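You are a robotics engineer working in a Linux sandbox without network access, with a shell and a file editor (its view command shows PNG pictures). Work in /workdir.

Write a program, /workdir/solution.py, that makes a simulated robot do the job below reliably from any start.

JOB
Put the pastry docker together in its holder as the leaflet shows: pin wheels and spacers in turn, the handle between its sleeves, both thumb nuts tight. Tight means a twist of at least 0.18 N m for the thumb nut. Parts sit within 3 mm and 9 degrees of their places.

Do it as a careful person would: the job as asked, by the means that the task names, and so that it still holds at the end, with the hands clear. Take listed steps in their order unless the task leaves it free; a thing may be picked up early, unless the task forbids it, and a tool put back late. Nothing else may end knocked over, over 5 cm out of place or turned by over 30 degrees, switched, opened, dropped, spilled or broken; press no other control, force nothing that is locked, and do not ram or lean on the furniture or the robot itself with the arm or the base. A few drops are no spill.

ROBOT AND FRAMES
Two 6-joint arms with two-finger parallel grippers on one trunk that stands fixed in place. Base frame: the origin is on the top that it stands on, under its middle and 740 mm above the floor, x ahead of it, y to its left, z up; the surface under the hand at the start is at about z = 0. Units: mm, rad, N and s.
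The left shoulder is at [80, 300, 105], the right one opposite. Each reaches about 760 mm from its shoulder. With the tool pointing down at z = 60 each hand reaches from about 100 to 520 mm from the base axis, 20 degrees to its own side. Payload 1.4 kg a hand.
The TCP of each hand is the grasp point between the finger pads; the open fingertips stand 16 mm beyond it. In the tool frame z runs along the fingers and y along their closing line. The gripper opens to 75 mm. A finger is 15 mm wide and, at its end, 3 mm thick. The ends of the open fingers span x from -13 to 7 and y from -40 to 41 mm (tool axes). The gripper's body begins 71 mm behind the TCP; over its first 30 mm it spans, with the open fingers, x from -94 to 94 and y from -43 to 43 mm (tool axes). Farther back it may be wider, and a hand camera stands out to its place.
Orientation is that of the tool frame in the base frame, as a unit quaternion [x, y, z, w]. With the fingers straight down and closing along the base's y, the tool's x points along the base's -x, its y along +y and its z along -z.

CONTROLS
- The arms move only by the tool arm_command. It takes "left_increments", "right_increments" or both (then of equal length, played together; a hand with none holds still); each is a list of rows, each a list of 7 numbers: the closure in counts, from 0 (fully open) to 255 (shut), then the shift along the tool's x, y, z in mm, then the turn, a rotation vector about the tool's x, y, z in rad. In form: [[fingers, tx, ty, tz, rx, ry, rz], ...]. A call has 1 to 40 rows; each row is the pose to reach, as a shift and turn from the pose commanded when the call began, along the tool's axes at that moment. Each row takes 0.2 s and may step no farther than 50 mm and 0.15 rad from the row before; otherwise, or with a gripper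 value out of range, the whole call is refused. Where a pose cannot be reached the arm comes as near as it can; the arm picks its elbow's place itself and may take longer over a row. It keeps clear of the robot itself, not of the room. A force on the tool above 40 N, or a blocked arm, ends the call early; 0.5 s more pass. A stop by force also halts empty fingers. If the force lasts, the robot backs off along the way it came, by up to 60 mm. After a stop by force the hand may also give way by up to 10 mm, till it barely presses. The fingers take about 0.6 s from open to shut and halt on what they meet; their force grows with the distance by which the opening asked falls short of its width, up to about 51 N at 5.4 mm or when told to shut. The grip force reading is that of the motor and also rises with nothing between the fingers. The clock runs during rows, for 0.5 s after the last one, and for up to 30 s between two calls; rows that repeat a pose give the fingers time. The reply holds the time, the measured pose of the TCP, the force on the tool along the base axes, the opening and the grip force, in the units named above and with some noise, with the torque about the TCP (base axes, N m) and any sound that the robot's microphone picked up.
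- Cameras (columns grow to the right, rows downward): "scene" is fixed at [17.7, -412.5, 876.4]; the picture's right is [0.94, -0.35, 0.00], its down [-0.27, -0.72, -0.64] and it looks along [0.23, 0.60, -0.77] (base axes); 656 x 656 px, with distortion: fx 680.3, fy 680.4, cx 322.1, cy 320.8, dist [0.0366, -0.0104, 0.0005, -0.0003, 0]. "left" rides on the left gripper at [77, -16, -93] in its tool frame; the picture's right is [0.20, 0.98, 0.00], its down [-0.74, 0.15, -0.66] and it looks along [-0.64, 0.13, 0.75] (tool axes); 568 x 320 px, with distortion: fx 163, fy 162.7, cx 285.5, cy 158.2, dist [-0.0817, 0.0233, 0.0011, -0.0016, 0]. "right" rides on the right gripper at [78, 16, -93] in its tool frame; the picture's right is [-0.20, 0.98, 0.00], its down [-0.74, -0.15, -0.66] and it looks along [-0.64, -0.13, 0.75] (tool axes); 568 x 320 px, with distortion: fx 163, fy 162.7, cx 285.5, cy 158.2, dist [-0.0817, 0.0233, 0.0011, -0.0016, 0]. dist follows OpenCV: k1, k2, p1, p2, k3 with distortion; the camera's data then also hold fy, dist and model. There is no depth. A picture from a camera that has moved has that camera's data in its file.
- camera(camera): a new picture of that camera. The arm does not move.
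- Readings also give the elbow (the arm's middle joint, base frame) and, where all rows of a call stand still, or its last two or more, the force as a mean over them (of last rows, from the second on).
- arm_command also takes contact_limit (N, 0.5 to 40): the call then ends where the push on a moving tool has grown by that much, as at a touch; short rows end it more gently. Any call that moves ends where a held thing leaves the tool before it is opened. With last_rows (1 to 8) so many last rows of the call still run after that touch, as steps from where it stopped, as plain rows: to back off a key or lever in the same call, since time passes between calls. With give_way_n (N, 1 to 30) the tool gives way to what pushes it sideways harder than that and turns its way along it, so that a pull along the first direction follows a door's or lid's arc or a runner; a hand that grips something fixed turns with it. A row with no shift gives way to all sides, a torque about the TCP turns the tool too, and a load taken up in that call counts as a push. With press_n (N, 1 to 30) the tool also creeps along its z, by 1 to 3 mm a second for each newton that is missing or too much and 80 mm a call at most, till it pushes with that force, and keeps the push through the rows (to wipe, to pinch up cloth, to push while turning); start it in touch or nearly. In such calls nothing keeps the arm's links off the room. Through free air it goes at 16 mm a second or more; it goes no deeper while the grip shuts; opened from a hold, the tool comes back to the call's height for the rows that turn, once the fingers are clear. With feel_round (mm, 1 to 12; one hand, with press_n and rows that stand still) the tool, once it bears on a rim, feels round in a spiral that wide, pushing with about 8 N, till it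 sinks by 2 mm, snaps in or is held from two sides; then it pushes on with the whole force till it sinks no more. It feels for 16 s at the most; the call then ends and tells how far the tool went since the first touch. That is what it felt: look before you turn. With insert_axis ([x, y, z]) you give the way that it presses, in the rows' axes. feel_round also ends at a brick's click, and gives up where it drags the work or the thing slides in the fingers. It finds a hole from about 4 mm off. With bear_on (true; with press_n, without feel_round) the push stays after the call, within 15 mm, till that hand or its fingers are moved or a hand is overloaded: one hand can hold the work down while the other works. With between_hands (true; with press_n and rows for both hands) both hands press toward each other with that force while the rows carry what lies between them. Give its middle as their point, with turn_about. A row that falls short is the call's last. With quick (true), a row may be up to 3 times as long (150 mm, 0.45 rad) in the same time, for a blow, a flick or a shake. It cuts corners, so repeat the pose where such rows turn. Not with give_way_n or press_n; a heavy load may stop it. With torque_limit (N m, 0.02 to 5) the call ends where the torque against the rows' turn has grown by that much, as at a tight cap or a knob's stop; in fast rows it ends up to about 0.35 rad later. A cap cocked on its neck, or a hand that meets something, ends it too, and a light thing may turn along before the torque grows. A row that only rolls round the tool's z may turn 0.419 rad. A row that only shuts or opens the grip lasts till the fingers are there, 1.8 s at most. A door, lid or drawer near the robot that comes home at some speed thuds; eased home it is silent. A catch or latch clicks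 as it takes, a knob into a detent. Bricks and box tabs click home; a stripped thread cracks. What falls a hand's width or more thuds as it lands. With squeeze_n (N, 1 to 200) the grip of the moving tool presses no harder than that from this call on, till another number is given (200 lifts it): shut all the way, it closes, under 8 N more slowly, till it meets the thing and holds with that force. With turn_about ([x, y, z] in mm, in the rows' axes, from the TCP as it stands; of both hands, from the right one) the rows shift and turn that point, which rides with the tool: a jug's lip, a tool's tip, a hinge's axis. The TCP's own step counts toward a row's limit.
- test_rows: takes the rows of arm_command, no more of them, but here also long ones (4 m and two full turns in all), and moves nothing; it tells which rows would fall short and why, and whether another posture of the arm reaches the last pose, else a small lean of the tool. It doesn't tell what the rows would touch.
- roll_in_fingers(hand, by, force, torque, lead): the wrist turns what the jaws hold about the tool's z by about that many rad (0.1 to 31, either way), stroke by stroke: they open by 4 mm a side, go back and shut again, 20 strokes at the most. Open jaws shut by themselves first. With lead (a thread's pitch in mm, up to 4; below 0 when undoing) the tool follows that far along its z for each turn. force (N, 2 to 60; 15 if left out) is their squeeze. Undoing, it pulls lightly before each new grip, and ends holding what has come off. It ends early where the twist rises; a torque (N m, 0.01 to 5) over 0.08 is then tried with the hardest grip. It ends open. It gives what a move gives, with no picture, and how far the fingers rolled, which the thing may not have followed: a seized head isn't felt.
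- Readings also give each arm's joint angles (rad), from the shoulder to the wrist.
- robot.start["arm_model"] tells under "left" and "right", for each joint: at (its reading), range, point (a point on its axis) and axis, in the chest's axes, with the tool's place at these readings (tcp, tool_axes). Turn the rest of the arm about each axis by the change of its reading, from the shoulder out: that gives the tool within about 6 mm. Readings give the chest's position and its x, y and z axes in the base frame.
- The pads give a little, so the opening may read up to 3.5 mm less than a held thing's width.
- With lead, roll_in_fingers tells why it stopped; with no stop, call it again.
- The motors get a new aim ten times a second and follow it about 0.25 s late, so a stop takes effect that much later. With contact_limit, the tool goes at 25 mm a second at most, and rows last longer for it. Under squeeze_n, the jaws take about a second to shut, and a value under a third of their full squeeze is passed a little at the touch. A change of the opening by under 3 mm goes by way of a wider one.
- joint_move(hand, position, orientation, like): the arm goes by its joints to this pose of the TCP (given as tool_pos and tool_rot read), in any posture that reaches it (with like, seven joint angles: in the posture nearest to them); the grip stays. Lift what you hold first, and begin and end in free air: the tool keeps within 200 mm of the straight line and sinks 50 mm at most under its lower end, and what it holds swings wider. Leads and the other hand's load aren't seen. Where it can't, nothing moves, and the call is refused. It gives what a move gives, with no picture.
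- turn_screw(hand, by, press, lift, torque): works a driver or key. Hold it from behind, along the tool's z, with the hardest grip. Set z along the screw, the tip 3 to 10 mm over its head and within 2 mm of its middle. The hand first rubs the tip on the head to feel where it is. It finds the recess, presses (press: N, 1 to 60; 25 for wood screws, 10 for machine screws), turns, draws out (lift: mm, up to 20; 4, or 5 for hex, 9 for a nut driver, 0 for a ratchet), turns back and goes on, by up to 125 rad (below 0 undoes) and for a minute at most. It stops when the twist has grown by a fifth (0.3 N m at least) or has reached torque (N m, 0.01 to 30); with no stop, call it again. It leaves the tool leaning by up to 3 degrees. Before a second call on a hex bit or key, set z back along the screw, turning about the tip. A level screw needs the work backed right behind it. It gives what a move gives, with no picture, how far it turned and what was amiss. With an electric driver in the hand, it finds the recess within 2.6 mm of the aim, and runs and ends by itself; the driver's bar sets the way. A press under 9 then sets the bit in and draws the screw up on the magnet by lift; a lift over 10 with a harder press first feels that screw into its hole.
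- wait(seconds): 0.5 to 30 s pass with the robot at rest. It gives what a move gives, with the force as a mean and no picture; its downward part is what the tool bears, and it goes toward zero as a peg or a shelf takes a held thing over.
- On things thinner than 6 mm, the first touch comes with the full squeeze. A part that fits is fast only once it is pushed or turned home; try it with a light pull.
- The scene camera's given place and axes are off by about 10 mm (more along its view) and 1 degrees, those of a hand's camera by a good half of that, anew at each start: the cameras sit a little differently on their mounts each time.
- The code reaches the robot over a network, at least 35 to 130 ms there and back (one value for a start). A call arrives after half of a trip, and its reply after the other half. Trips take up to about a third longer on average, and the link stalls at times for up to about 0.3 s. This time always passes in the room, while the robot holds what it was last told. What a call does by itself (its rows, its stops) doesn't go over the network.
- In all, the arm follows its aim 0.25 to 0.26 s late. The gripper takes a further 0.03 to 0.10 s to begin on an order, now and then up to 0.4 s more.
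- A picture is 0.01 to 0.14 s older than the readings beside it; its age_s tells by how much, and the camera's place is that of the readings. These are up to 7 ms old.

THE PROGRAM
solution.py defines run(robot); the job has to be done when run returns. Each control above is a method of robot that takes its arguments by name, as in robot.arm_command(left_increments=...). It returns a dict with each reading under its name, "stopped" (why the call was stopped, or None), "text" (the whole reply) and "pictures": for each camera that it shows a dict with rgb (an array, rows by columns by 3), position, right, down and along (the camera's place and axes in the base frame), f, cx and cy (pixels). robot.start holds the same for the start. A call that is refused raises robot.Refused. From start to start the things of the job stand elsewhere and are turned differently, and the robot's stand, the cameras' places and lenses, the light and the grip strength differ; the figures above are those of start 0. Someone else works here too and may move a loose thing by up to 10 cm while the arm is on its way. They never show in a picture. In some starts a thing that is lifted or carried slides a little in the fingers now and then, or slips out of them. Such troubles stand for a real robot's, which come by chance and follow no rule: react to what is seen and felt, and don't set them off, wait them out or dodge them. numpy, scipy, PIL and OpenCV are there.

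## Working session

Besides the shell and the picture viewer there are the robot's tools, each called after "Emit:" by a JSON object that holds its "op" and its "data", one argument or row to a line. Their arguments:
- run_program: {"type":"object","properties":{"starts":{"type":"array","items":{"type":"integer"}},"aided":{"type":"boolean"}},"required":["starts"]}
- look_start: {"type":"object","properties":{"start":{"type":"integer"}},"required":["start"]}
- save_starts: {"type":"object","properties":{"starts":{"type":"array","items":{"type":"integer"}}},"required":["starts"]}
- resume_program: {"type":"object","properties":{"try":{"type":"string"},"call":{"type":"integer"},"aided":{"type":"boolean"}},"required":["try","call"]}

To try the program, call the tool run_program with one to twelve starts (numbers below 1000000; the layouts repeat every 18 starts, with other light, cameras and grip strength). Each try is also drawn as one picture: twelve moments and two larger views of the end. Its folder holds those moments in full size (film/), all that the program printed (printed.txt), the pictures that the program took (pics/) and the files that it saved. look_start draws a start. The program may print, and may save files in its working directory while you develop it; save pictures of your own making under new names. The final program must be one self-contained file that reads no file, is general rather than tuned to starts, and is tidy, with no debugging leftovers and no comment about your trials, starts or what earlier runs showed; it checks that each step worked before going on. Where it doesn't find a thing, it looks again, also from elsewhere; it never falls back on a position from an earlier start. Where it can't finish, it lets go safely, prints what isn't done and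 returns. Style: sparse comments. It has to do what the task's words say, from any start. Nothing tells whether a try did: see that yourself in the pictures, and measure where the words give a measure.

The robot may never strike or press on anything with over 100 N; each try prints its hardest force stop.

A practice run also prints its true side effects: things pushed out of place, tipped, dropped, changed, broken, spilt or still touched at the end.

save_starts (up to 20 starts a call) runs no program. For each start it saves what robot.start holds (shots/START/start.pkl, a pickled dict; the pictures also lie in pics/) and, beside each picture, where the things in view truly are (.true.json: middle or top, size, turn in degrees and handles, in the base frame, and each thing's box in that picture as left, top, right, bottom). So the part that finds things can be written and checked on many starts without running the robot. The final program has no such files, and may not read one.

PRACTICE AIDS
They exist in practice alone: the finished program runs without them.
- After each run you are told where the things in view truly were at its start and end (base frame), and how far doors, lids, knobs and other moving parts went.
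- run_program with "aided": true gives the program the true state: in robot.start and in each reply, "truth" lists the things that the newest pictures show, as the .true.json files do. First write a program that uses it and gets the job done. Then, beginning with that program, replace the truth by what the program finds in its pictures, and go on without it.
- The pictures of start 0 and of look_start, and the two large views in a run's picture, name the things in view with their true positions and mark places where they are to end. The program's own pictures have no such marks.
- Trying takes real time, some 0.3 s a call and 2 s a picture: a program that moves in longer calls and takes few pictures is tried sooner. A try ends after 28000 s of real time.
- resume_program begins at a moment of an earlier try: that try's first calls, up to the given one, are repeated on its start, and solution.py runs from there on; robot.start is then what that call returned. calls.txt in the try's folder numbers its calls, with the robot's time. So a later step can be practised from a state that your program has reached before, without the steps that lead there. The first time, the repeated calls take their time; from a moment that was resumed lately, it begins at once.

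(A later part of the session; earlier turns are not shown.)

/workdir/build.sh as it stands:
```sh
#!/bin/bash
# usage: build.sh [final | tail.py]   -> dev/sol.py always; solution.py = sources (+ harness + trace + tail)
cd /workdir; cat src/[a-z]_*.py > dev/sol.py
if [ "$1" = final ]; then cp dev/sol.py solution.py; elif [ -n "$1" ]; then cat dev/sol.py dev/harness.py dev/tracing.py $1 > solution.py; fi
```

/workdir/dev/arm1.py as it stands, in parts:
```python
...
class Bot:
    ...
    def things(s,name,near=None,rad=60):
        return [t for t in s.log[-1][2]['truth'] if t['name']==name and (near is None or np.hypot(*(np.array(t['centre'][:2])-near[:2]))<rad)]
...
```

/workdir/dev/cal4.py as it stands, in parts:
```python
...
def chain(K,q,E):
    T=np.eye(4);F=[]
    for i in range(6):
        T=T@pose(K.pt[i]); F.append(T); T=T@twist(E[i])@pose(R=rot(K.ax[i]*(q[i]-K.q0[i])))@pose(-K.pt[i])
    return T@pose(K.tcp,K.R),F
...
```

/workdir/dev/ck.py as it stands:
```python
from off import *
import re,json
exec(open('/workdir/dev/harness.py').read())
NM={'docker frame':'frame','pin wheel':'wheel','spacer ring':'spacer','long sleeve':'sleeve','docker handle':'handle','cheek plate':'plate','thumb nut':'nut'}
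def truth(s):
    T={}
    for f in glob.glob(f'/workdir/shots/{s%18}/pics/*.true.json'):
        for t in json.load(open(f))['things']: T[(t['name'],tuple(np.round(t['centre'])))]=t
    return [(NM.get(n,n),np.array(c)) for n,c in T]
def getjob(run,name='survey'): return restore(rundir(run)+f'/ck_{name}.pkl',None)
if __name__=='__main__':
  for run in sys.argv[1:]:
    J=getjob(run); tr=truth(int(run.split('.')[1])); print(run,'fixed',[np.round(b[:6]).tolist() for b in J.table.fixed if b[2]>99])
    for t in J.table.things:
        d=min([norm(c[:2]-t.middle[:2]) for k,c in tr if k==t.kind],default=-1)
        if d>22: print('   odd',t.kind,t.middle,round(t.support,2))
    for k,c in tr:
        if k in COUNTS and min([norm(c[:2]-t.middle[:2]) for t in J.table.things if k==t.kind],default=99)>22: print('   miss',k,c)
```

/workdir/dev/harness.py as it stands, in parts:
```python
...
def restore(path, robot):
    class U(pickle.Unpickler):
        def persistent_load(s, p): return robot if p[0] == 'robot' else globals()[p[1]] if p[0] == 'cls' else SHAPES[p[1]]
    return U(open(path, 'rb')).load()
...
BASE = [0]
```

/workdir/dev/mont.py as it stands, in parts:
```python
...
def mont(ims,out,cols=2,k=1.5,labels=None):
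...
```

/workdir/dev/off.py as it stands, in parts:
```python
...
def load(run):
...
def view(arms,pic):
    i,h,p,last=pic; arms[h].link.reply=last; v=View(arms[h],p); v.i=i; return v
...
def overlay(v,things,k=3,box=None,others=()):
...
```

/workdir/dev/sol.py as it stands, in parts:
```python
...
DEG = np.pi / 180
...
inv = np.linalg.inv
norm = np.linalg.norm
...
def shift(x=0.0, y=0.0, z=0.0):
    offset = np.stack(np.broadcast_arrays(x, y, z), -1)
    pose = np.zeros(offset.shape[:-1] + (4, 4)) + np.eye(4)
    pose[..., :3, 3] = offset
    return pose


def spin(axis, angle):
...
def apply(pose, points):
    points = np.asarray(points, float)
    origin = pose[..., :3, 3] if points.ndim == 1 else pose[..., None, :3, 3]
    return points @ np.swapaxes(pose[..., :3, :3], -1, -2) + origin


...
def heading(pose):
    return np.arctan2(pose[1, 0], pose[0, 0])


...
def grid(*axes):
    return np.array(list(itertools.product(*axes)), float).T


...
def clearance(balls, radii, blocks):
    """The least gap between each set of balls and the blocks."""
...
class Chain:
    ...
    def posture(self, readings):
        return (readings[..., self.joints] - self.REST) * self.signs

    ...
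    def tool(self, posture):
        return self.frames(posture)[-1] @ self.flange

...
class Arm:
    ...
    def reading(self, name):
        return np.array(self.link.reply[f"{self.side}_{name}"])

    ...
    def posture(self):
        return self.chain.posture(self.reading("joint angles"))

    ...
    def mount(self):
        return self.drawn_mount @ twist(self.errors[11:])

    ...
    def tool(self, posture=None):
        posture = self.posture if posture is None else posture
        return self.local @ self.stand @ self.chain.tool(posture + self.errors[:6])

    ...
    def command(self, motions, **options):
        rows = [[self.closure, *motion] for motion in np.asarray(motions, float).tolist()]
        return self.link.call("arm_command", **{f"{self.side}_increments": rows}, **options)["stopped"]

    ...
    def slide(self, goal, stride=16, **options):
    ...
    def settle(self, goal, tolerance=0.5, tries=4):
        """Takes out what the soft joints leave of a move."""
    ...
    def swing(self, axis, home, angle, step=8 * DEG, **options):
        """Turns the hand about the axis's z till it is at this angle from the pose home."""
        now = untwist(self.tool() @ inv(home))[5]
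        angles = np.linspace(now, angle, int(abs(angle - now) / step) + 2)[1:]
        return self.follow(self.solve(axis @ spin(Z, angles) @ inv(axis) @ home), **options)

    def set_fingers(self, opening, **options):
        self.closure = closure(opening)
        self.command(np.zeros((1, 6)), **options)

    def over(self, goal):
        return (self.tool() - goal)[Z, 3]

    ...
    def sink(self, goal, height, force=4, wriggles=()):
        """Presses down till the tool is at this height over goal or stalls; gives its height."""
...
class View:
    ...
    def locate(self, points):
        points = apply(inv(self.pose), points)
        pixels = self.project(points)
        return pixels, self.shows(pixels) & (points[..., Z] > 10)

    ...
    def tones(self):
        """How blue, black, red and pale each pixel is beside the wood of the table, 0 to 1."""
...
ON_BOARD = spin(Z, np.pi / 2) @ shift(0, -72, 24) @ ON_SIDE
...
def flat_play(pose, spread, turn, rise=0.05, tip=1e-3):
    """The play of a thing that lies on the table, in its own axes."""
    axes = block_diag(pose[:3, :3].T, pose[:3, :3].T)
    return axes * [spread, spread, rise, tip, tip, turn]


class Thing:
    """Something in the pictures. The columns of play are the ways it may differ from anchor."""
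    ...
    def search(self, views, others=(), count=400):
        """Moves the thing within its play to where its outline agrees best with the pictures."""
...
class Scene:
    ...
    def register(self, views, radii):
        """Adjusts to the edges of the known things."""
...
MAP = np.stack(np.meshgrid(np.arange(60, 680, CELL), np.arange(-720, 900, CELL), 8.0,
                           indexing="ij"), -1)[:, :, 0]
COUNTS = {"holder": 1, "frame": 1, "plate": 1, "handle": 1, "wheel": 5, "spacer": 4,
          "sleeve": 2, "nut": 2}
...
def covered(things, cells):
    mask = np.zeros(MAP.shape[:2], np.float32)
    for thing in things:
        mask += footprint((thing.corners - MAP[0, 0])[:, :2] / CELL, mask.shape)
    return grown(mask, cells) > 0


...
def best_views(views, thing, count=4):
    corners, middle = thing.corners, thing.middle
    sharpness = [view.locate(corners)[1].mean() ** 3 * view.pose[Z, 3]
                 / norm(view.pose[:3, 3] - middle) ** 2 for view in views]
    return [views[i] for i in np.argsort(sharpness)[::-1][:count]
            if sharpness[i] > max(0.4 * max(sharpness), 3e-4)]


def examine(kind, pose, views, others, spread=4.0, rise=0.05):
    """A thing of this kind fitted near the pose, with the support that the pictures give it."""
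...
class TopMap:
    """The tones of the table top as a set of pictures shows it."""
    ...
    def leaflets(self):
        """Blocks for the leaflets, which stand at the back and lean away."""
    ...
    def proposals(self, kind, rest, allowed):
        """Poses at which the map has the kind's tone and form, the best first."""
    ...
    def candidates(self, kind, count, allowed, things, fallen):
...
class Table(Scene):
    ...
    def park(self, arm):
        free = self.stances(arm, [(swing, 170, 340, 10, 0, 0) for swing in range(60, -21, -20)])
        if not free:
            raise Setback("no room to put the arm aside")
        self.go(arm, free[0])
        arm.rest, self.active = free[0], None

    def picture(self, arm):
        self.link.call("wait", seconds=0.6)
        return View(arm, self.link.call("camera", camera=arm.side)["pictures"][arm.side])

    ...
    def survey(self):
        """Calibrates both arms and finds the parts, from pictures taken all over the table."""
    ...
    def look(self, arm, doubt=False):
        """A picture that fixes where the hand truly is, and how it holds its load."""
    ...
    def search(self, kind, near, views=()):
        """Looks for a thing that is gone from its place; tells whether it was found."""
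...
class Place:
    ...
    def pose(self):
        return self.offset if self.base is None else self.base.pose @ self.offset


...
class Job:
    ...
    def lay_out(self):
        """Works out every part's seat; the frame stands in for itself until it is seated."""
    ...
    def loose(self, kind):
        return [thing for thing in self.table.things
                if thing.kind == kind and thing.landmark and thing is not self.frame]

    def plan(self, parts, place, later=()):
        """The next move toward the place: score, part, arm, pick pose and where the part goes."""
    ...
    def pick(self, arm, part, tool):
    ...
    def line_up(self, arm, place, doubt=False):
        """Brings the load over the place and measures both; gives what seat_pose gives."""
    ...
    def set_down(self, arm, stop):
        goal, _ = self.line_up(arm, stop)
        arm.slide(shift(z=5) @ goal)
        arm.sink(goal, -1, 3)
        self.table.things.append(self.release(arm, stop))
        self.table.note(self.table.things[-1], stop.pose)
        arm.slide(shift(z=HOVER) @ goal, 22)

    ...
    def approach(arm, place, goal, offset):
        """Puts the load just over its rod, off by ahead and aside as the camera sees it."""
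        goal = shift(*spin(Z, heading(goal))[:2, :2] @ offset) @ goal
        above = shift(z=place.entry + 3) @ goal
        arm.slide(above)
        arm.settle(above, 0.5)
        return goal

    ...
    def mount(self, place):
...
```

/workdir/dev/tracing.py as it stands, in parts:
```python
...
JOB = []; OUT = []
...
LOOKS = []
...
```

View /workdir/v/a.png

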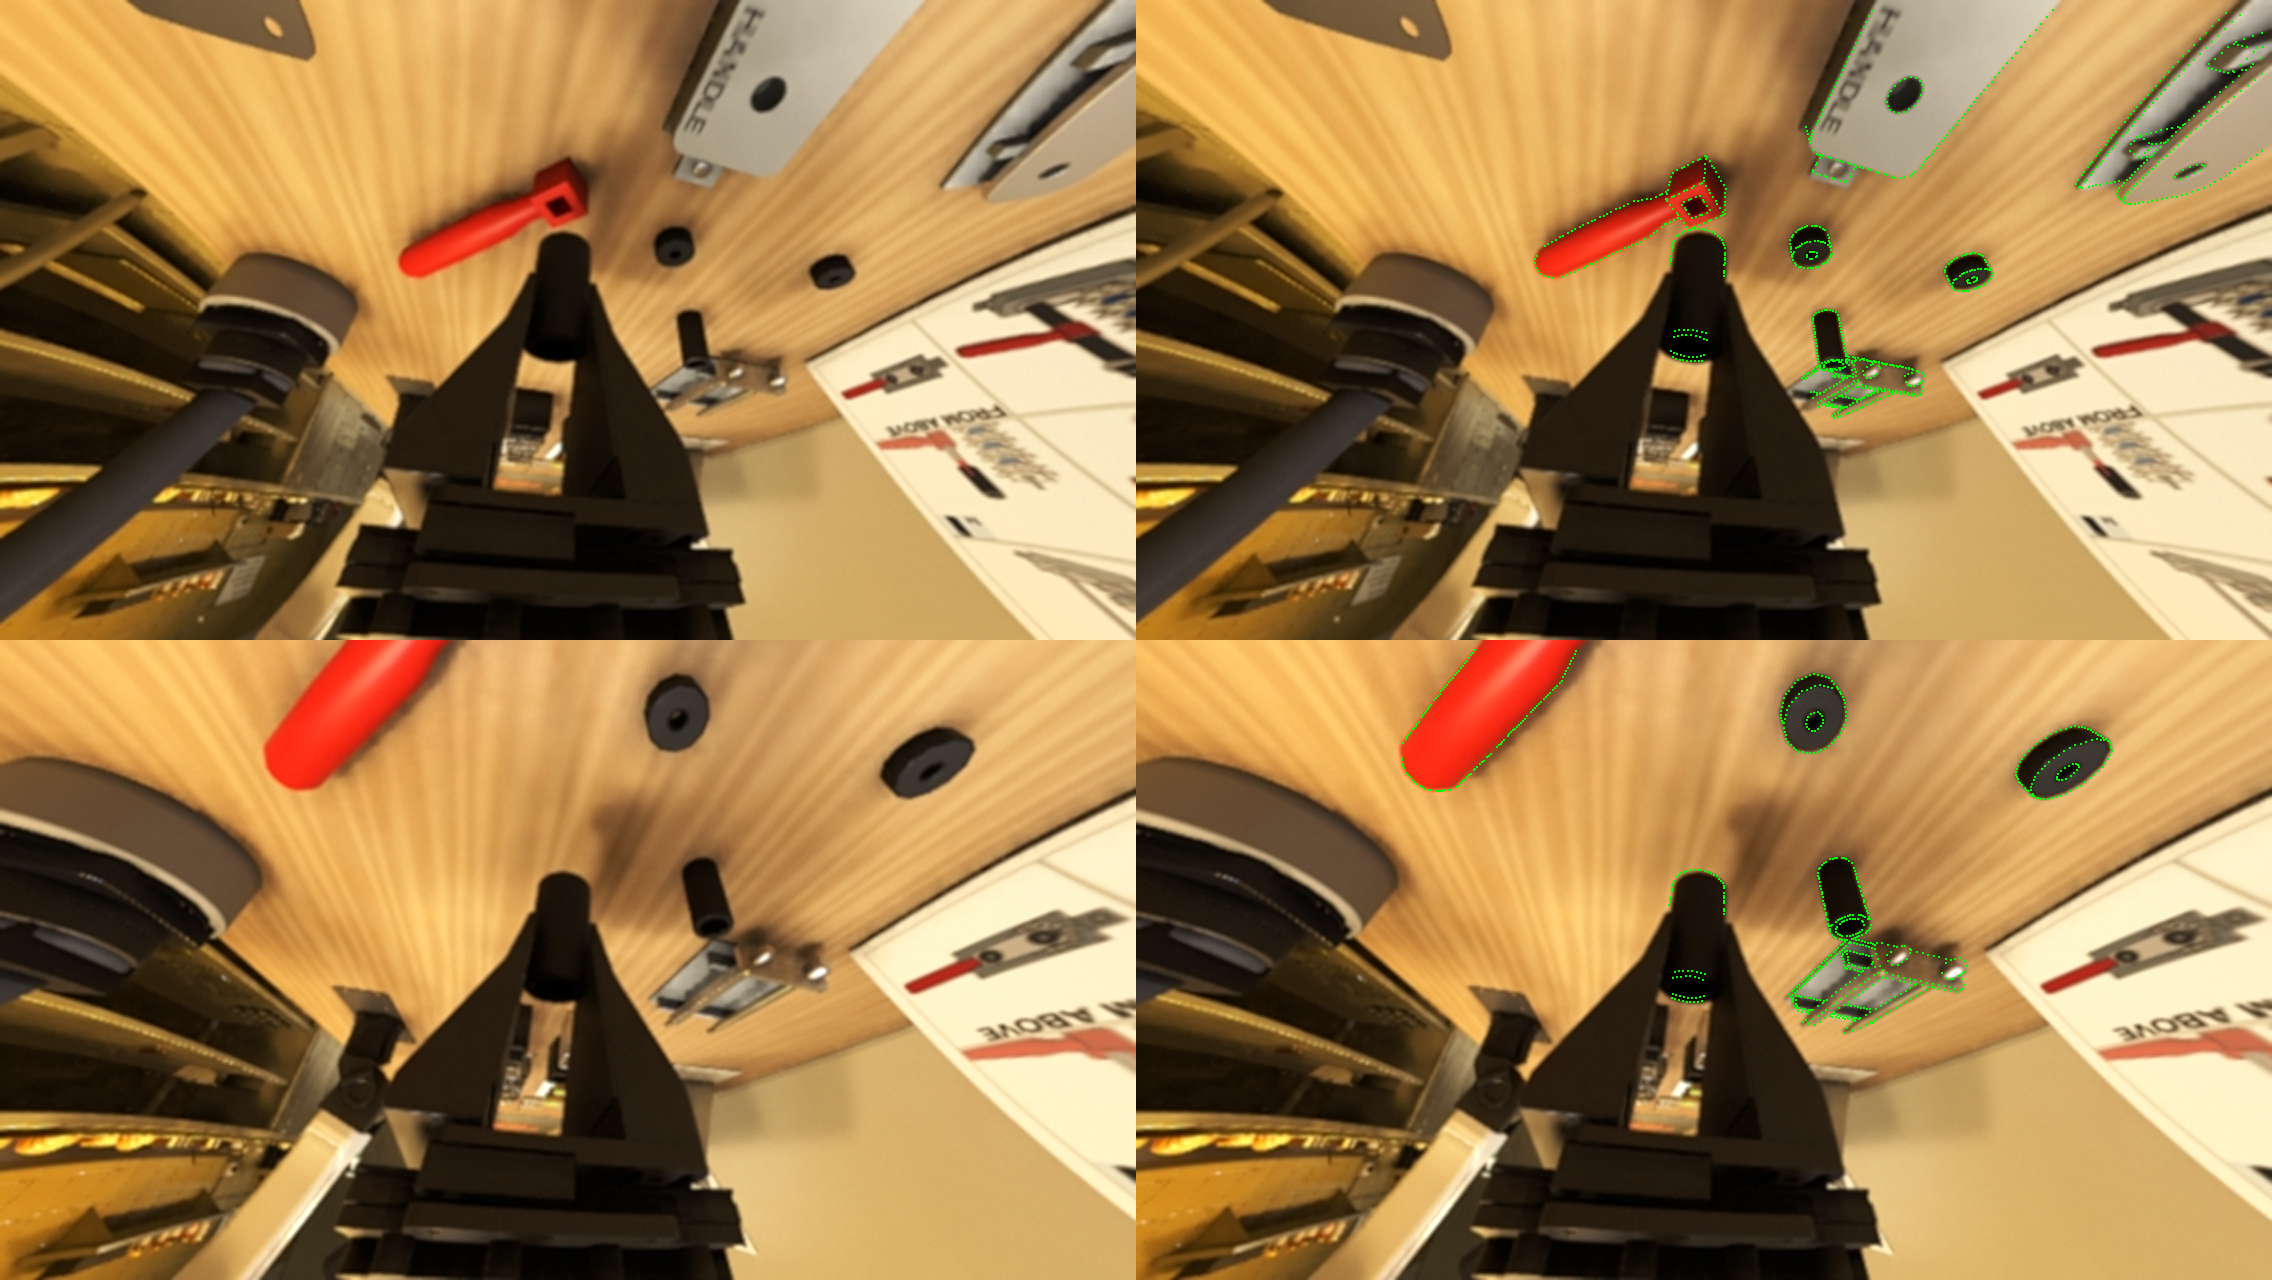

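```bash
cd /workdir/dev; cat > t31.py <<'E'
from ck import *
def survey_views(run):
    r,arms,pics,_=load(run); J=getjob(run,'0'); T=J.table
    n=int(open(r.dir+'/trace.txt').readline().split()[0][1:])
    for a in T.arms: arms[a.side].errors=a.errors
    return J,[view(arms,p) for p in pics if p[0]<=n]
if __name__=='__main__':
    J,views=survey_views(sys.argv[1]); T=J.table; T.register(views,(3,2,1.5))
    print([np.round(b[:7]).tolist() for b in T.fixed])
    top=TopMap(views); rivals=[t for t in T.things if t.kind in COUNTS and t.kind!='frame']
    og=top.well_seen&(clearance(MAP[:,:,None],0,T.fixed+T.footings)>5)&~covered(rivals,1)
    print([p[:2,3] for p in top.proposals('board',shift(),og)[:5]])
    for t in top.candidates('frame',1,og,rivals,False): print(t.middle,np.degrees(heading(t.pose)).round(),t.support)
    im=(top.tones[...,[0,3,2]]*255+top.tones[...,1:2]*90).clip(0,255); im[~og]=im[~og]*.6+[0,0,60]
    c=np.array([435,-230,20.]); vs=sorted(views,key=lambda v:-v.locate(c+grid([-50,50],[-50,50],[0]).T)[1].mean()/norm(v.pose[:3,3]-c))[:4]
    mont([cv2.resize(im[::-1,::-1].astype(np.uint8),None,fx=1.7,fy=1.7)]+[overlay(v,T.things,2) for v in vs[:3]],'/workdir/v/a.png',2,.8)
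E
python3 t31.py 27.22
```

```text
[[671.0, 32.0, 300.0, 0.0, 150.0, 213.0, 0.0], [235.0, -402.0, 62.0, 0.0, 32.0, 37.0, 0.0], [221.0, -630.0, 62.0, 0.0, 55.0, 9.0, 2.0], [226.0, -710.0, 62.0, 0.0, 10.0, 9.0, 2.0], [268.0, -698.0, 62.0, 0.0, 8.0, 18.0, 2.0], [375.0, -587.0, 62.0, 0.0, 48.0, 131.0, 0.0], [342.0, -394.0, 62.0, 0.0, 24.0, 25.0, 2.0], [442.0, -218.0, 62.0, 0.0, 65.0, 55.0, 2.0], [420.0, -715.0, 62.0, 0.0, 5.0, 8.0, 2.0], [554.0, -630.0, 62.0, 0.0, 58.0, 91.0, 0.0], [621.0, -542.0, 62.0, 0.0, 18.0, 56.0, 2.0]]
[array([415.,  90.]), array([185., 285.]), array([ 252.5, -630. ])]
[412.4 100.6  24. ] 120.0 0.12172661941151934
[179.6 284.9  24. ] -104.0 0.1264308021089461
[ 260.5 -640.8   24. ] -11.0 0.2757878298055279
```

View /workdir/v/a.png

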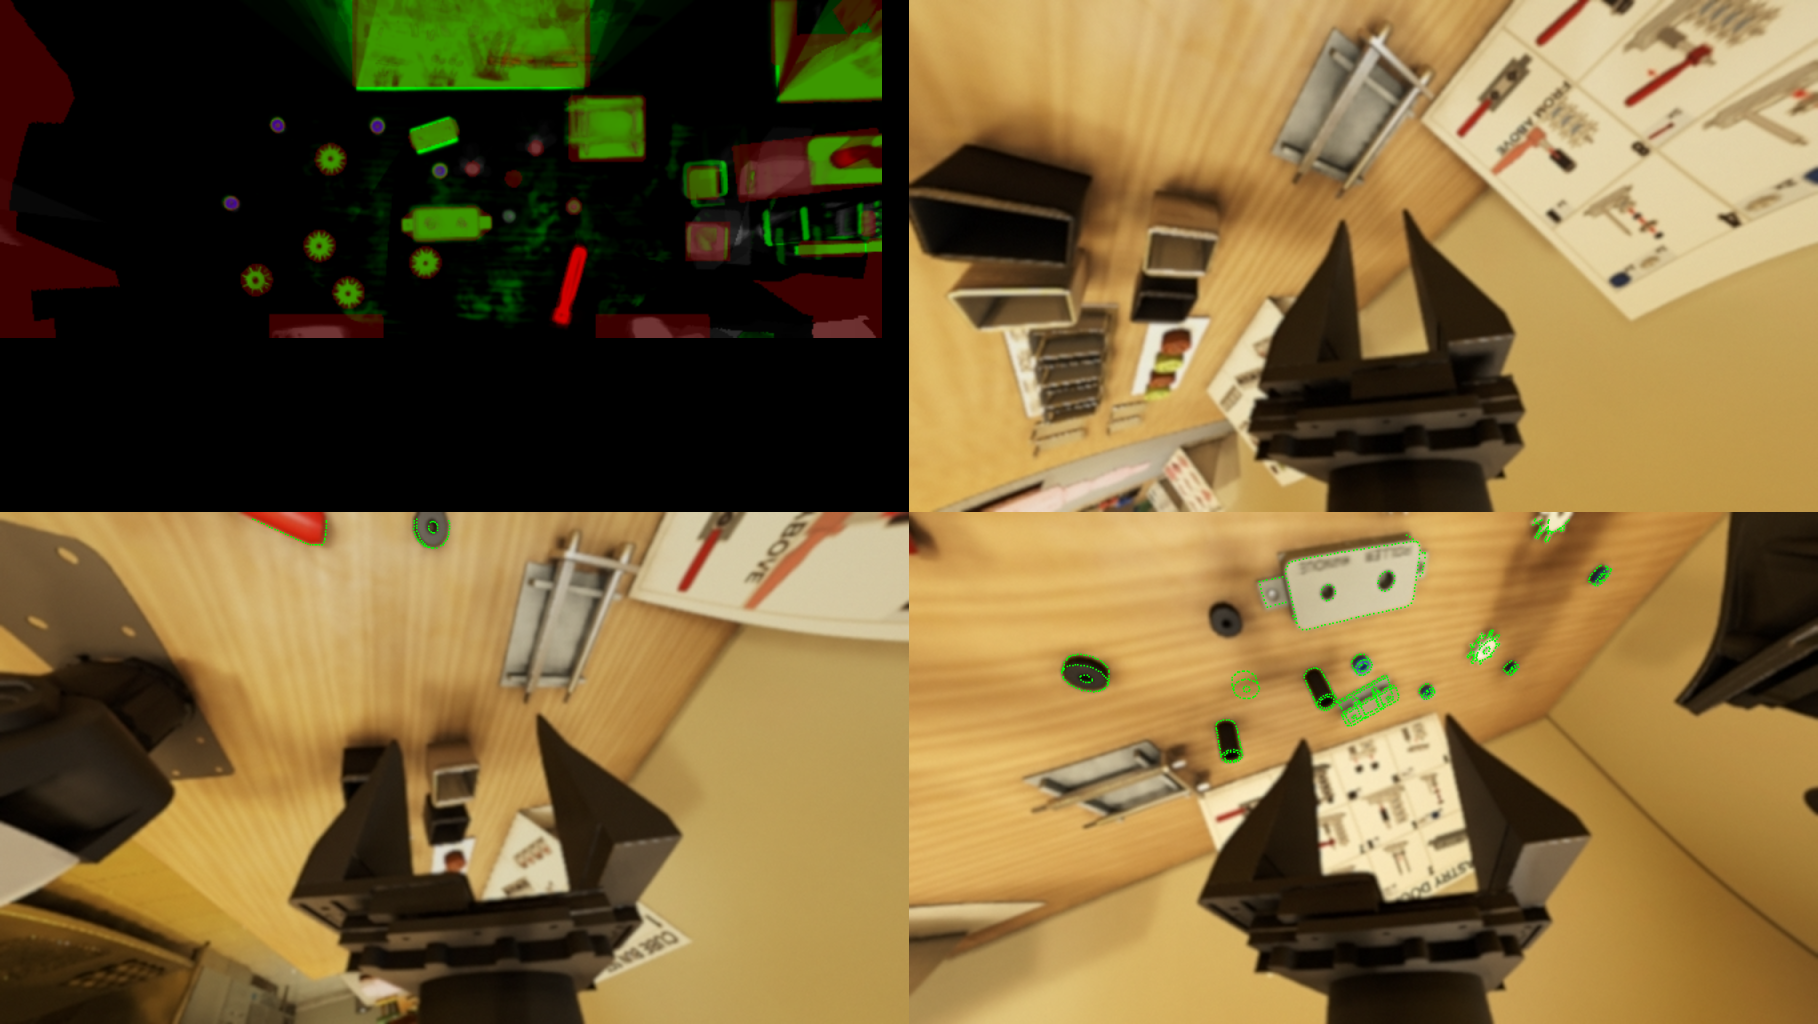

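```bash
cd /workdir/dev; cat > t32.py <<'E'
from t31 import *
J,views=survey_views(sys.argv[1]); T=J.table; T.things=[t for t in T.things if t.kind not in('frame','board')]; T.register(views,(3,2,1.5))
top=TopMap(views); rivals=[t for t in T.things if t.kind in COUNTS]
og=top.well_seen&(clearance(MAP[:,:,None],0,top.leaflets()+T.footings)>5)&~covered(rivals,1)
for spot in top.proposals('board',shift(),og)[:3]:
    print(spot[:2,3],np.degrees(heading(spot)))
    for turn in range(4):
        b=examine('laden board',spot@spin(Z,turn*np.pi/2),views,rivals,6); f=examine('frame',b.pose@ON_BOARD,views,rivals,1.5); bb=examine('board',b.pose,views,rivals+[f],1.5)
        print('  ',turn,b.pose[:2,3],'%.0f %.2f frame %.2f board %.2f'%(np.degrees(heading(b.pose)),b.support,f.support,bb.support),(inv(b.pose@ON_BOARD)@f.pose)[:3,3])
        if len(sys.argv)>2 and turn==int(sys.argv[2]):
            vs=best_views(views,f); mont([overlay(v,[f,bb],4,(f.middle,70),[f,bb]) for v in vs],'/workdir/v/a.png',4,.9); sys.exit()
E
python3 t32.py 27.22
```

```text
[ 442.5 -220. ] 90.0
   0 [ 444.8 -224.8] 92 0.49 frame 0.43 board 0.61 [ 0.3  0.  -0.1]
   1 [ 442.4 -211.1] -174 0.13 frame 0.09 board 0.25 [-0.8 -0.  -0.3]
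   2 [ 445.5 -224.6] -88 0.37 frame 0.27 board 0.56 [ 0.1  0.  -0.1]
   3 [ 432.7 -210.5] 2 0.23 frame 0.17 board 0.29 [0.7 0.  0.8]
[ 387.5 -647.5] 100.0
   0 [ 385.  -645.4] 100 0.24 frame 0.19 board 0.21 [ 1.2  0.  -0.6]
   1 [ 383.9 -652.4] -175 0.20 frame 0.19 board 0.23 [ 0.2 -0.  -0.5]
   2 [ 391.5 -642.2] -81 0.31 frame 0.24 board 0.24 [0.9 0.  1. ]
   3 [ 386.2 -654.1] 7 0.18 frame 0.17 board 0.22 [0.1 0.  0.2]
[ 550. -630.] 90.0
   0 [ 551.5 -613.4] 85 0.31 frame 0.33 board 0.32 [-0.2  0.  -2.3]
   1 [ 555.9 -617.6] 179 0.26 frame 0.20 board 0.29 [ 0.5  0.  -1.4]
   2 [ 553.6 -631.6] -90 0.30 frame 0.18 board 0.36 [0.  0.  0.5]
   3 [ 558.3 -622.1] 0 0.24 frame 0.15 board 0.29 [-0.9 -0.   0.2]
```

```bash
cd /workdir/dev; python3 t32.py 27.22 0 >/dev/null; for s in 18 19 20 21 23 24 25 26 27 28 35; do echo $s $(python3 t32.py 27.$s | sed -n 2,5p | awk '{print $(NF-7),$(NF-5),$(NF-3)}' | tr '\n' '|') ; done 2>&1 | cut -c1-200
```

```text
18 0.57 0.54 0.70|0.22 0.34 1.5|0.51 0.40 0.63|0.24 0.12 0.32|
19 frame board [|0.16 0.09 0.34|0.47 0.30 0.63|frame board [|
20 frame board [|frame board [|0.43 0.34 0.60|0.24 0.14 0.45|
21 0.71 0.69 0.83|0.26 0.19 0.38|0.56 0.43 0.79|frame board [|
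23 0.62 0.52 0.63|0.21 0.13 0.28|0.53 0.41 0.62|frame board [|
24 0.65 0.59 0.70|frame board [|0.53 0.42 0.71|0.25 0.15 0.46|
25 0.72 0.66 0.68|0.22 0.10 0.31|0.32 0.67 0.9|0.23 0.13 0.28|
26 0.67 0.63 0.73|0.23 0.22 0.38|frame board [|0.26 0.14 0.36|
27 0.63 0.58 0.74|0.17 0.14 0.26|frame board [|0.22 0.13 0.33|
28 0.70 0.62 0.75|0.44 0.30 0.53|frame board [-0.4|frame board [|
35 0.66 0.68 0.79|0.27 0.15 0.39|0.60 0.48 0.78|0.30 0.26 0.44|
```

View /workdir/v/a.png

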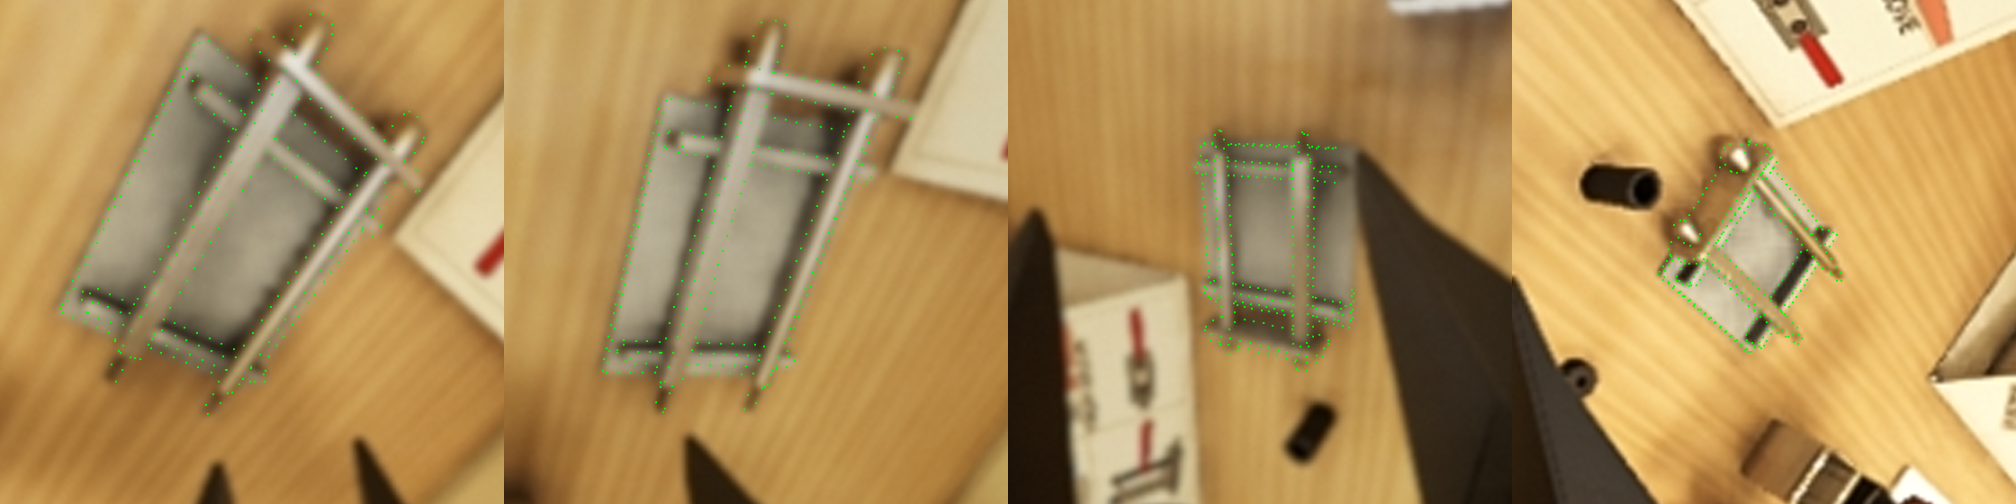

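```bash
cd /workdir; cat > dev/resume.py <<'E'
def resume_job(robot, run, step, call, look=None):
    """The job at the start of this step; with look, also the hand's state at that picture."""
    d = '/workdir/runs/' + run
    job = restore(f'{d}/ck_{step}.pkl', robot); T = job.table; T.link.reply = robot.start; BASE[0] = call; JOB.append(job)
    if look:
        l = [l for l in pickle.load(open(d + '/looks.pkl', 'rb')) if l['call'] == look][0]
        L = pickle.load(open(d + '/log.pkl', 'rb')); arm = [a for a in T.arms if a.side == l['side']][0]
        q = arm.chain.posture(np.array(L[look - 1][2][arm.side + '_joint angles']))
        arm.local = l['tool'] @ inv(arm.stand @ arm.chain.tool(q + arm.errors[:6])); T.active = arm
        old = T.things; T.things = []
        for k, p, lm in l['things']:
            t = min([t for t in old if t.kind == k], key=lambda t: norm((t.pose - p)[:3, 3])); old.remove(t); t.pose = p; T.things.append(t)
        if l['load']: arm.load = Thing(*l['load'], None); arm.closure = 255
    return job
E
cat > dev/r4.py <<'E'
def nut_height(T, arm, place):
    view = T.look(arm); res = []
    for h in range(-1, 13):
        t = Thing('nut', place.pose @ shift(z=h), flat_play(place.pose, 0.7, 0.2, 0.3)); s = t.search([view], T.things, 150); res.append((round(float(s), 2), h))
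    print('nut height', sorted(res)[::-1][:3])
    return max(res)[1]
@logged
def run(robot):
    try:
        job = resume_job(robot, '027_start26', 14, 596, 588); T = job.table; arm = T.active; place = job.places[14]
        def st(name):
            n = inv(place.pose) @ arm.tool() @ hold
            print(name, 'nut', n[:3, 3], 'tilt %.1f' % np.degrees(np.arccos(n[2, 2])), 'F', arm.reading('contact_force'), 'T %.2f' % arm.reading('wrist_torque')[2], 'w', arm.opening)
        hold = arm.load.pose; st('start')
        T.look(arm); hold = arm.load.pose; st('looked')
        home = arm.tool(); seat = shift(z=-(inv(place.pose) @ home @ hold)[2, 3]) @ home
        load = arm.load
        for h in (8, 7, 6, 5, 4, 3):
            arm.set_fingers(0, squeeze_n=200); arm.load = load
            arm.slide(shift(z=h) @ seat, 3); arm.settle(shift(z=h) @ seat, 0.4); T.look(arm); hold = arm.load.pose; st('held at %d' % h)
            arm.load = None; arm.set_fingers(42); arm.slide(shift(z=22) @ seat)
            if nut_height(T, arm, place) > 2: break
            arm.slide(seat); arm.settle(seat, 0.4)
    except Exception: traceback.print_exc(file=sys.stdout)
    finally: pickle.dump(LOOKS, open('looks.pkl', 'wb'))
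E
cat dev/resume.py dev/r4.py > dev/tail.py; ./build.sh dev/tail.py
```

```text
(no output)
```

Emit:
{"op": "resume_program", "data": {
  "try": "027_start26",
  "call": 596
}}

```text
start 26: the program ran to its end; ended at 923 s after 80 calls; force stops 3, the hardest at 52 N; side effects: dock pins2 on the floor; picture: runs/028_start26/film.png
truly, at the start (base frame, mm): docker frame middle [421.0, -321.0, 24.0], turned 165.0 degrees; pin wheel middle [147.0, 41.0, 7.0], turned 62.0 degrees; spacer ring middle [194.0, -68.0, 6.0], turned 98.0 degrees; pin wheel middle [250.0, 107.0, 7.0], turned 136.0 degrees; spacer ring middle [356.0, 77.0, 6.0], turned -2.0 degrees; pin wheel middle [156.0, 285.0, 7.0], turned 147.0 degrees; spacer ring middle [484.0, 338.0, 6.0], turned 14.0 degrees; pin wheel middle [246.0, 201.0, 7.0], turned 167.0 degrees; spacer ring middle [105.0, 180.0, 6.0], turned 120.0 degrees; pin wheel middle [386.0, 190.0, 7.0], turned -170.0 degrees; long sleeve middle [409.0, -47.0, 24.0], turned 120.0 degrees; long sleeve middle [422.0, -159.0, 24.0], turned 118.0 degrees; docker handle middle [144.0, -143.0, 12.0], turned -164.0 degrees; cheek plate middle [346.0, -36.0, 16.0], turned -90.0 degrees; thumb nut middle [261.0, -129.0, 7.0], turned 73.0 degrees; thumb nut middle [310.0, -236.0, 7.0], turned 76.0 degrees
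truly, at the end (base frame, mm): docker frame middle [281.0, -30.0, 86.0], turned -90.0 degrees; pin wheel middle [422.0, 117.0, 7.0], turned -56.0 degrees; pin wheel middle [280.0, -2.0, 36.0], turned 145.0 degrees; spacer ring middle [356.0, 77.0, 6.0], turned -2.0 degrees; spacer ring middle [280.0, -2.0, 75.0], turned -36.0 degrees; pin wheel middle [246.0, 201.0, 7.0], turned 167.0 degrees; spacer ring middle [105.0, 180.0, 6.0], turned 120.0 degrees; pin wheel middle [280.0, -2.0, 62.0], turned 176.0 degrees; long sleeve middle [409.0, -47.0, 24.0], turned 120.0 degrees; long sleeve middle [281.0, -58.0, 76.0], turned 116.0 degrees; docker handle middle [281.0, -117.0, 37.0], turned -90.0 degrees; cheek plate middle [346.0, -36.0, 16.0], turned -90.0 degrees; thumb nut middle [280.0, -2.0, 156.0], turned -35.0 degrees; thumb nut middle [310.0, -236.0, 7.0], turned 76.0 degrees; small drying board middle [346.0, -36.0, 7.0], turned -90.0 degrees; leaflet middle [598.0, 53.0, 133.0], turned -98.0 degrees
start nut [ 0.   4.4 -2.9] tilt 1.3 F [ 1.6 -0.9  0.8] T 0.07 w 24.2
looked nut [-0.3  2.7 -5.7] tilt 1.5 F [ 0.  -2.6  1.5] T 0.01 w 24.2
held at 8 nut [ 0.4 -0.1  9.5] tilt 1.9 F [-0.8 -0.5 -0.8] T 0.00 w 24.2
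nut height [(0.2, -1), (0.16, 0), (0.15, 2)]
held at 7 nut [-0.2  0.8  2.1] tilt 1.6 F [-0.1  1.7  0.7] T -0.04 w 24.4
nut height [(0.31, -1), (0.23, 1), (0.21, 0)]
held at 6 nut [-0.6  0.1  0.7] tilt 2.0 F [1.  2.5 1.1] T -0.01 w 24.8
nut height [(0.18, -1), (0.17, 4), (0.17, 3)]
held at 5 nut [-0.9  0.1  0.2] tilt 2.1 F [ 0.  -2.5 -1.3] T 0.03 w 24.4
nut height [(0.22, -1), (0.19, 2), (0.19, 0)]
held at 4 nut [ 0.4  0.6 -2.8] tilt 1.8 F [0.7 1.4 0.7] T -0.02 w 24.0
nut height [(0.19, 3), (0.18, -1), (0.17, 2)]
```

```bash
cd /workdir; cat > dev/r4.py <<'E'
def nut_height(T, arm, place):
    view = T.look(arm); res = []
    for h in range(-1, 13):
        t = Thing('nut', place.pose @ shift(z=h), flat_play(place.pose, 0.7, 0.2, 0.3)); s = t.search([view], T.things, 150); res.append((round(float(s), 2), h))
    return max(res)[1], max(res)[0]
@logged
def run(robot):
    try:
        job = Job(robot); JOB.append(job); T = job.table
        T.survey(); T.park(T.active); job.lay_out()
        for i in (0, 13): job.mount(job.places[i])
        place = job.places[14]; part, arm, tool, stop = job.plan(job.loose('nut'), place); job.pick(arm, part, tool)
        if stop is not place:
            job.set_down(arm, stop); part, arm, tool, stop = job.plan(job.loose('nut'), place); job.pick(arm, part, tool)
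        load = arm.load
        trials = [('slow', 5), ('press', 8), ('swing', 0), ('fast', 1), ('swing', 6), ('swing', -6), ('swing', 11), ('off', 1.5), ('slow', 3), ('turn', 6.5), ('turn', 5)]
        for what, x in trials:
            arm.load = load
            goal, stroke = job.line_up(arm, place); seat = goal
            if what == 'swing' and x:
                p = shift(*apply(place.pose, [0, 0, 11])) @ spin(Z, heading(goal)); goal = p @ spin(Y, x * DEG) @ inv(p) @ goal
            goal = job.approach(arm, place, goal, (0, x if what == 'off' else 0))
            h0 = arm.sink(goal, place.entry - 1, 3); turned = 0
            axis, start = shift(*place.pose[:3, 3]), arm.tool()
            if what in ('slow', 'turn'):
                arm.slide(shift(z=x - h0) @ start, 0.7); arm.settle(shift(z=x - h0) @ start, 0.3, 2)
                start = arm.tool()
                if what == 'turn': arm.swing(axis, start, -stroke); turned = stroke
            elif what == 'fast': arm.slide(shift(z=x - h0) @ start, 12)
            elif what == 'press': arm.command(np.zeros((15, 6)), press_n=x, insert_axis=arm.down)
            else: arm.swing(axis, start, -stroke, press_n=3, insert_axis=arm.down); turned = stroke
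            h1, F = arm.over(goal), arm.reading('contact_force'); here = arm.tool()
            arm.load = None; arm.set_fingers(42); arm.slide(shift(z=24 - h1) @ here)
            h, s = nut_height(T, arm, place)
            print(what, x, 'first %.1f then %.1f' % (h0, h1), 'F', F, '-> nut at', h, s)
            home = axis @ spin(Z, -turned) @ inv(axis) @ shift(z=h) @ seat
            arm.slide(shift(z=12) @ home); arm.slide(home); arm.settle(home, 0.5); arm.set_fingers(0, squeeze_n=200)
            if h > 2:
                arm.swing(axis, home, stroke if turned else 0)
                for k in range(2):
                    home = shift(z=h + 0.5) @ axis @ spin(Z, -stroke) @ inv(axis) @ seat
                    arm.set_fingers(37); arm.swing(axis, home, 0); arm.settle(home, 0.8, 2); arm.set_fingers(0, squeeze_n=200); arm.swing(axis, home, stroke)
                    if k == 0: break
            try: arm.slide(shift(z=20 - h) @ arm.tool(), 3, contact_limit=15)
            except Setback as e: print('   lift', str(e)[:90]); break
            load.pose = inv(seat) @ place.pose
    except Exception: traceback.print_exc(file=sys.stdout)
    finally: pickle.dump(LOOKS, open('looks.pkl', 'wb'))
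E
./build.sh dev/r4.py
```

```text
(no output)
```

Emit:
{"op": "run_program", "data": {
  "starts": [26,28]
}}

```text
start 26: the program ran to its end; ended at 281 s after 182 calls; force stops 0; side effects: dock nut1 on the floor; dock frame is still touched; picture: runs/029_start26/film.png
truly, at the start (base frame, mm): docker frame middle [421.0, -321.0, 24.0], turned 165.0 degrees; pin wheel middle [147.0, 41.0, 7.0], turned 62.0 degrees; spacer ring middle [194.0, -68.0, 6.0], turned 98.0 degrees; pin wheel middle [250.0, 107.0, 7.0], turned 136.0 degrees; spacer ring middle [356.0, 77.0, 6.0], turned -2.0 degrees; pin wheel middle [156.0, 285.0, 7.0], turned 147.0 degrees; spacer ring middle [484.0, 338.0, 6.0], turned 14.0 degrees; pin wheel middle [246.0, 201.0, 7.0], turned 167.0 degrees; spacer ring middle [105.0, 180.0, 6.0], turned 120.0 degrees; pin wheel middle [386.0, 190.0, 7.0], turned -170.0 degrees; long sleeve middle [409.0, -47.0, 24.0], turned 120.0 degrees; long sleeve middle [422.0, -159.0, 24.0], turned 118.0 degrees; docker handle middle [144.0, -143.0, 12.0], turned -164.0 degrees; cheek plate middle [346.0, -36.0, 16.0], turned -90.0 degrees; thumb nut middle [261.0, -129.0, 7.0], turned 73.0 degrees; thumb nut middle [310.0, -236.0, 7.0], turned 76.0 degrees
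truly, at the end (base frame, mm): docker frame middle [280.0, -30.0, 99.0], turned -90.0 degrees; pin wheel middle [147.0, 41.0, 7.0], turned 62.0 degrees; spacer ring middle [194.0, -68.0, 6.0], turned 98.0 degrees; pin wheel middle [250.0, 107.0, 7.0], turned 136.0 degrees; spacer ring middle [356.0, 77.0, 6.0], turned -2.0 degrees; pin wheel middle [156.0, 285.0, 7.0], turned 147.0 degrees; spacer ring middle [484.0, 338.0, 6.0], turned 14.0 degrees; pin wheel middle [246.0, 201.0, 7.0], turned 167.0 degrees; spacer ring middle [105.0, 180.0, 6.0], turned 120.0 degrees; pin wheel middle [386.0, 190.0, 7.0], turned -170.0 degrees; long sleeve middle [409.0, -47.0, 24.0], turned 120.0 degrees; long sleeve middle [422.0, -159.0, 24.0], turned 118.0 degrees; docker handle middle [144.0, -143.0, 12.0], turned -164.0 degrees; cheek plate middle [278.0, -31.0, 164.0], turned -90.0 degrees; thumb nut middle [261.0, -129.0, 7.0], turned 73.0 degrees; small drying board middle [346.0, -36.0, 7.0], turned -90.0 degrees
slow 5 first 9.4 then 7.3 F [ 0.4  2.2 11.4] -> nut at 2 0.15
Traceback (most recent call last):
  File "solution.py", line 2013, in run
    goal, stroke = job.line_up(arm, place); seat = goal
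                   ~~~~~~~~~~~^^^^^^^^^^^^
  File "solution.py", line 1649, in line_up
    self.check_hold(arm)
    ~~~~~~~~~~~~~~~^^^^^
  File "solution.py", line 1657, in check_hold
    raise Setback(f"the {arm.load.kind} slipped out")
<run_path>.Setback: the nut slipped out

start 28: the program ran to its end; ended at 350 s after 247 calls; force stops 0; side effects: none; picture: runs/029_start28/film.png
truly, at the start (base frame, mm): docker frame middle [458.0, -445.0, 24.0], turned 168.0 degrees; pin wheel middle [250.0, 6.0, 7.0], turned 86.0 degrees; spacer ring middle [500.0, -210.0, 6.0], turned 171.0 degrees; pin wheel middle [192.0, 84.0, 7.0], turned 96.0 degrees; spacer ring middle [197.0, -122.0, 6.0], turned 49.0 degrees; pin wheel middle [300.0, 229.0, 7.0], turned 146.0 degrees; spacer ring middle [419.0, 225.0, 6.0], turned 68.0 degrees; pin wheel middle [474.0, 82.0, 7.0], turned 167.0 degrees; spacer ring middle [462.0, 0.0, 6.0], turned -108.0 degrees; pin wheel middle [386.0, 50.0, 7.0], turned -178.0 degrees; long sleeve middle [296.0, -241.0, 24.0], turned 93.0 degrees; long sleeve middle [428.0, -267.0, 24.0], turned 71.0 degrees; docker handle middle [209.0, -391.0, 12.0], turned -151.0 degrees; cheek plate middle [417.0, -83.0, 16.0], turned -125.0 degrees; thumb nut middle [306.0, -295.0, 7.0], turned -59.0 degrees; thumb nut middle [429.0, -218.0, 7.0], turned 101.0 degrees
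truly, at the end (base frame, mm): docker frame middle [281.0, -130.0, 86.0], turned -90.0 degrees; pin wheel middle [250.0, 6.0, 7.0], turned 86.0 degrees; spacer ring middle [500.0, -210.0, 6.0], turned 171.0 degrees; pin wheel middle [192.0, 84.0, 7.0], turned 96.0 degrees; spacer ring middle [197.0, -122.0, 6.0], turned 49.0 degrees; pin wheel middle [300.0, 229.0, 7.0], turned 146.0 degrees; spacer ring middle [419.0, 225.0, 6.0], turned 68.0 degrees; pin wheel middle [474.0, 82.0, 7.0], turned 167.0 degrees; spacer ring middle [462.0, 0.0, 6.0], turned -108.0 degrees; pin wheel middle [386.0, 50.0, 7.0], turned -178.0 degrees; long sleeve middle [428.0, -267.0, 24.0], turned 71.0 degrees; docker handle middle [209.0, -391.0, 12.0], turned -151.0 degrees; cheek plate middle [281.0, -130.0, 152.0], turned -89.0 degrees; thumb nut middle [281.0, -102.0, 167.0], turned -19.0 degrees; thumb nut middle [429.0, -218.0, 7.0], turned 101.0 degrees; small drying board middle [416.0, -83.0, 7.0], turned -125.0 degrees
slow 5 first 8.9 then 5.1 F [ 0.  -1.5 -0.5] -> nut at 6 0.61
Traceback (most recent call last):
  File "solution.py", line 2013, in run
    goal, stroke = job.line_up(arm, place); seat = goal
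                   ~~~~~~~~~~~^^^^^^^^^^^^
  File "solution.py", line 1649, in line_up
    self.check_hold(arm)
    ~~~~~~~~~~~~~~~^^^^^
  File "solution.py", line 1657, in check_hold
    raise Setback(f"the {arm.load.kind} slipped out")
<run_path>.Setback: the nut slipped out
```

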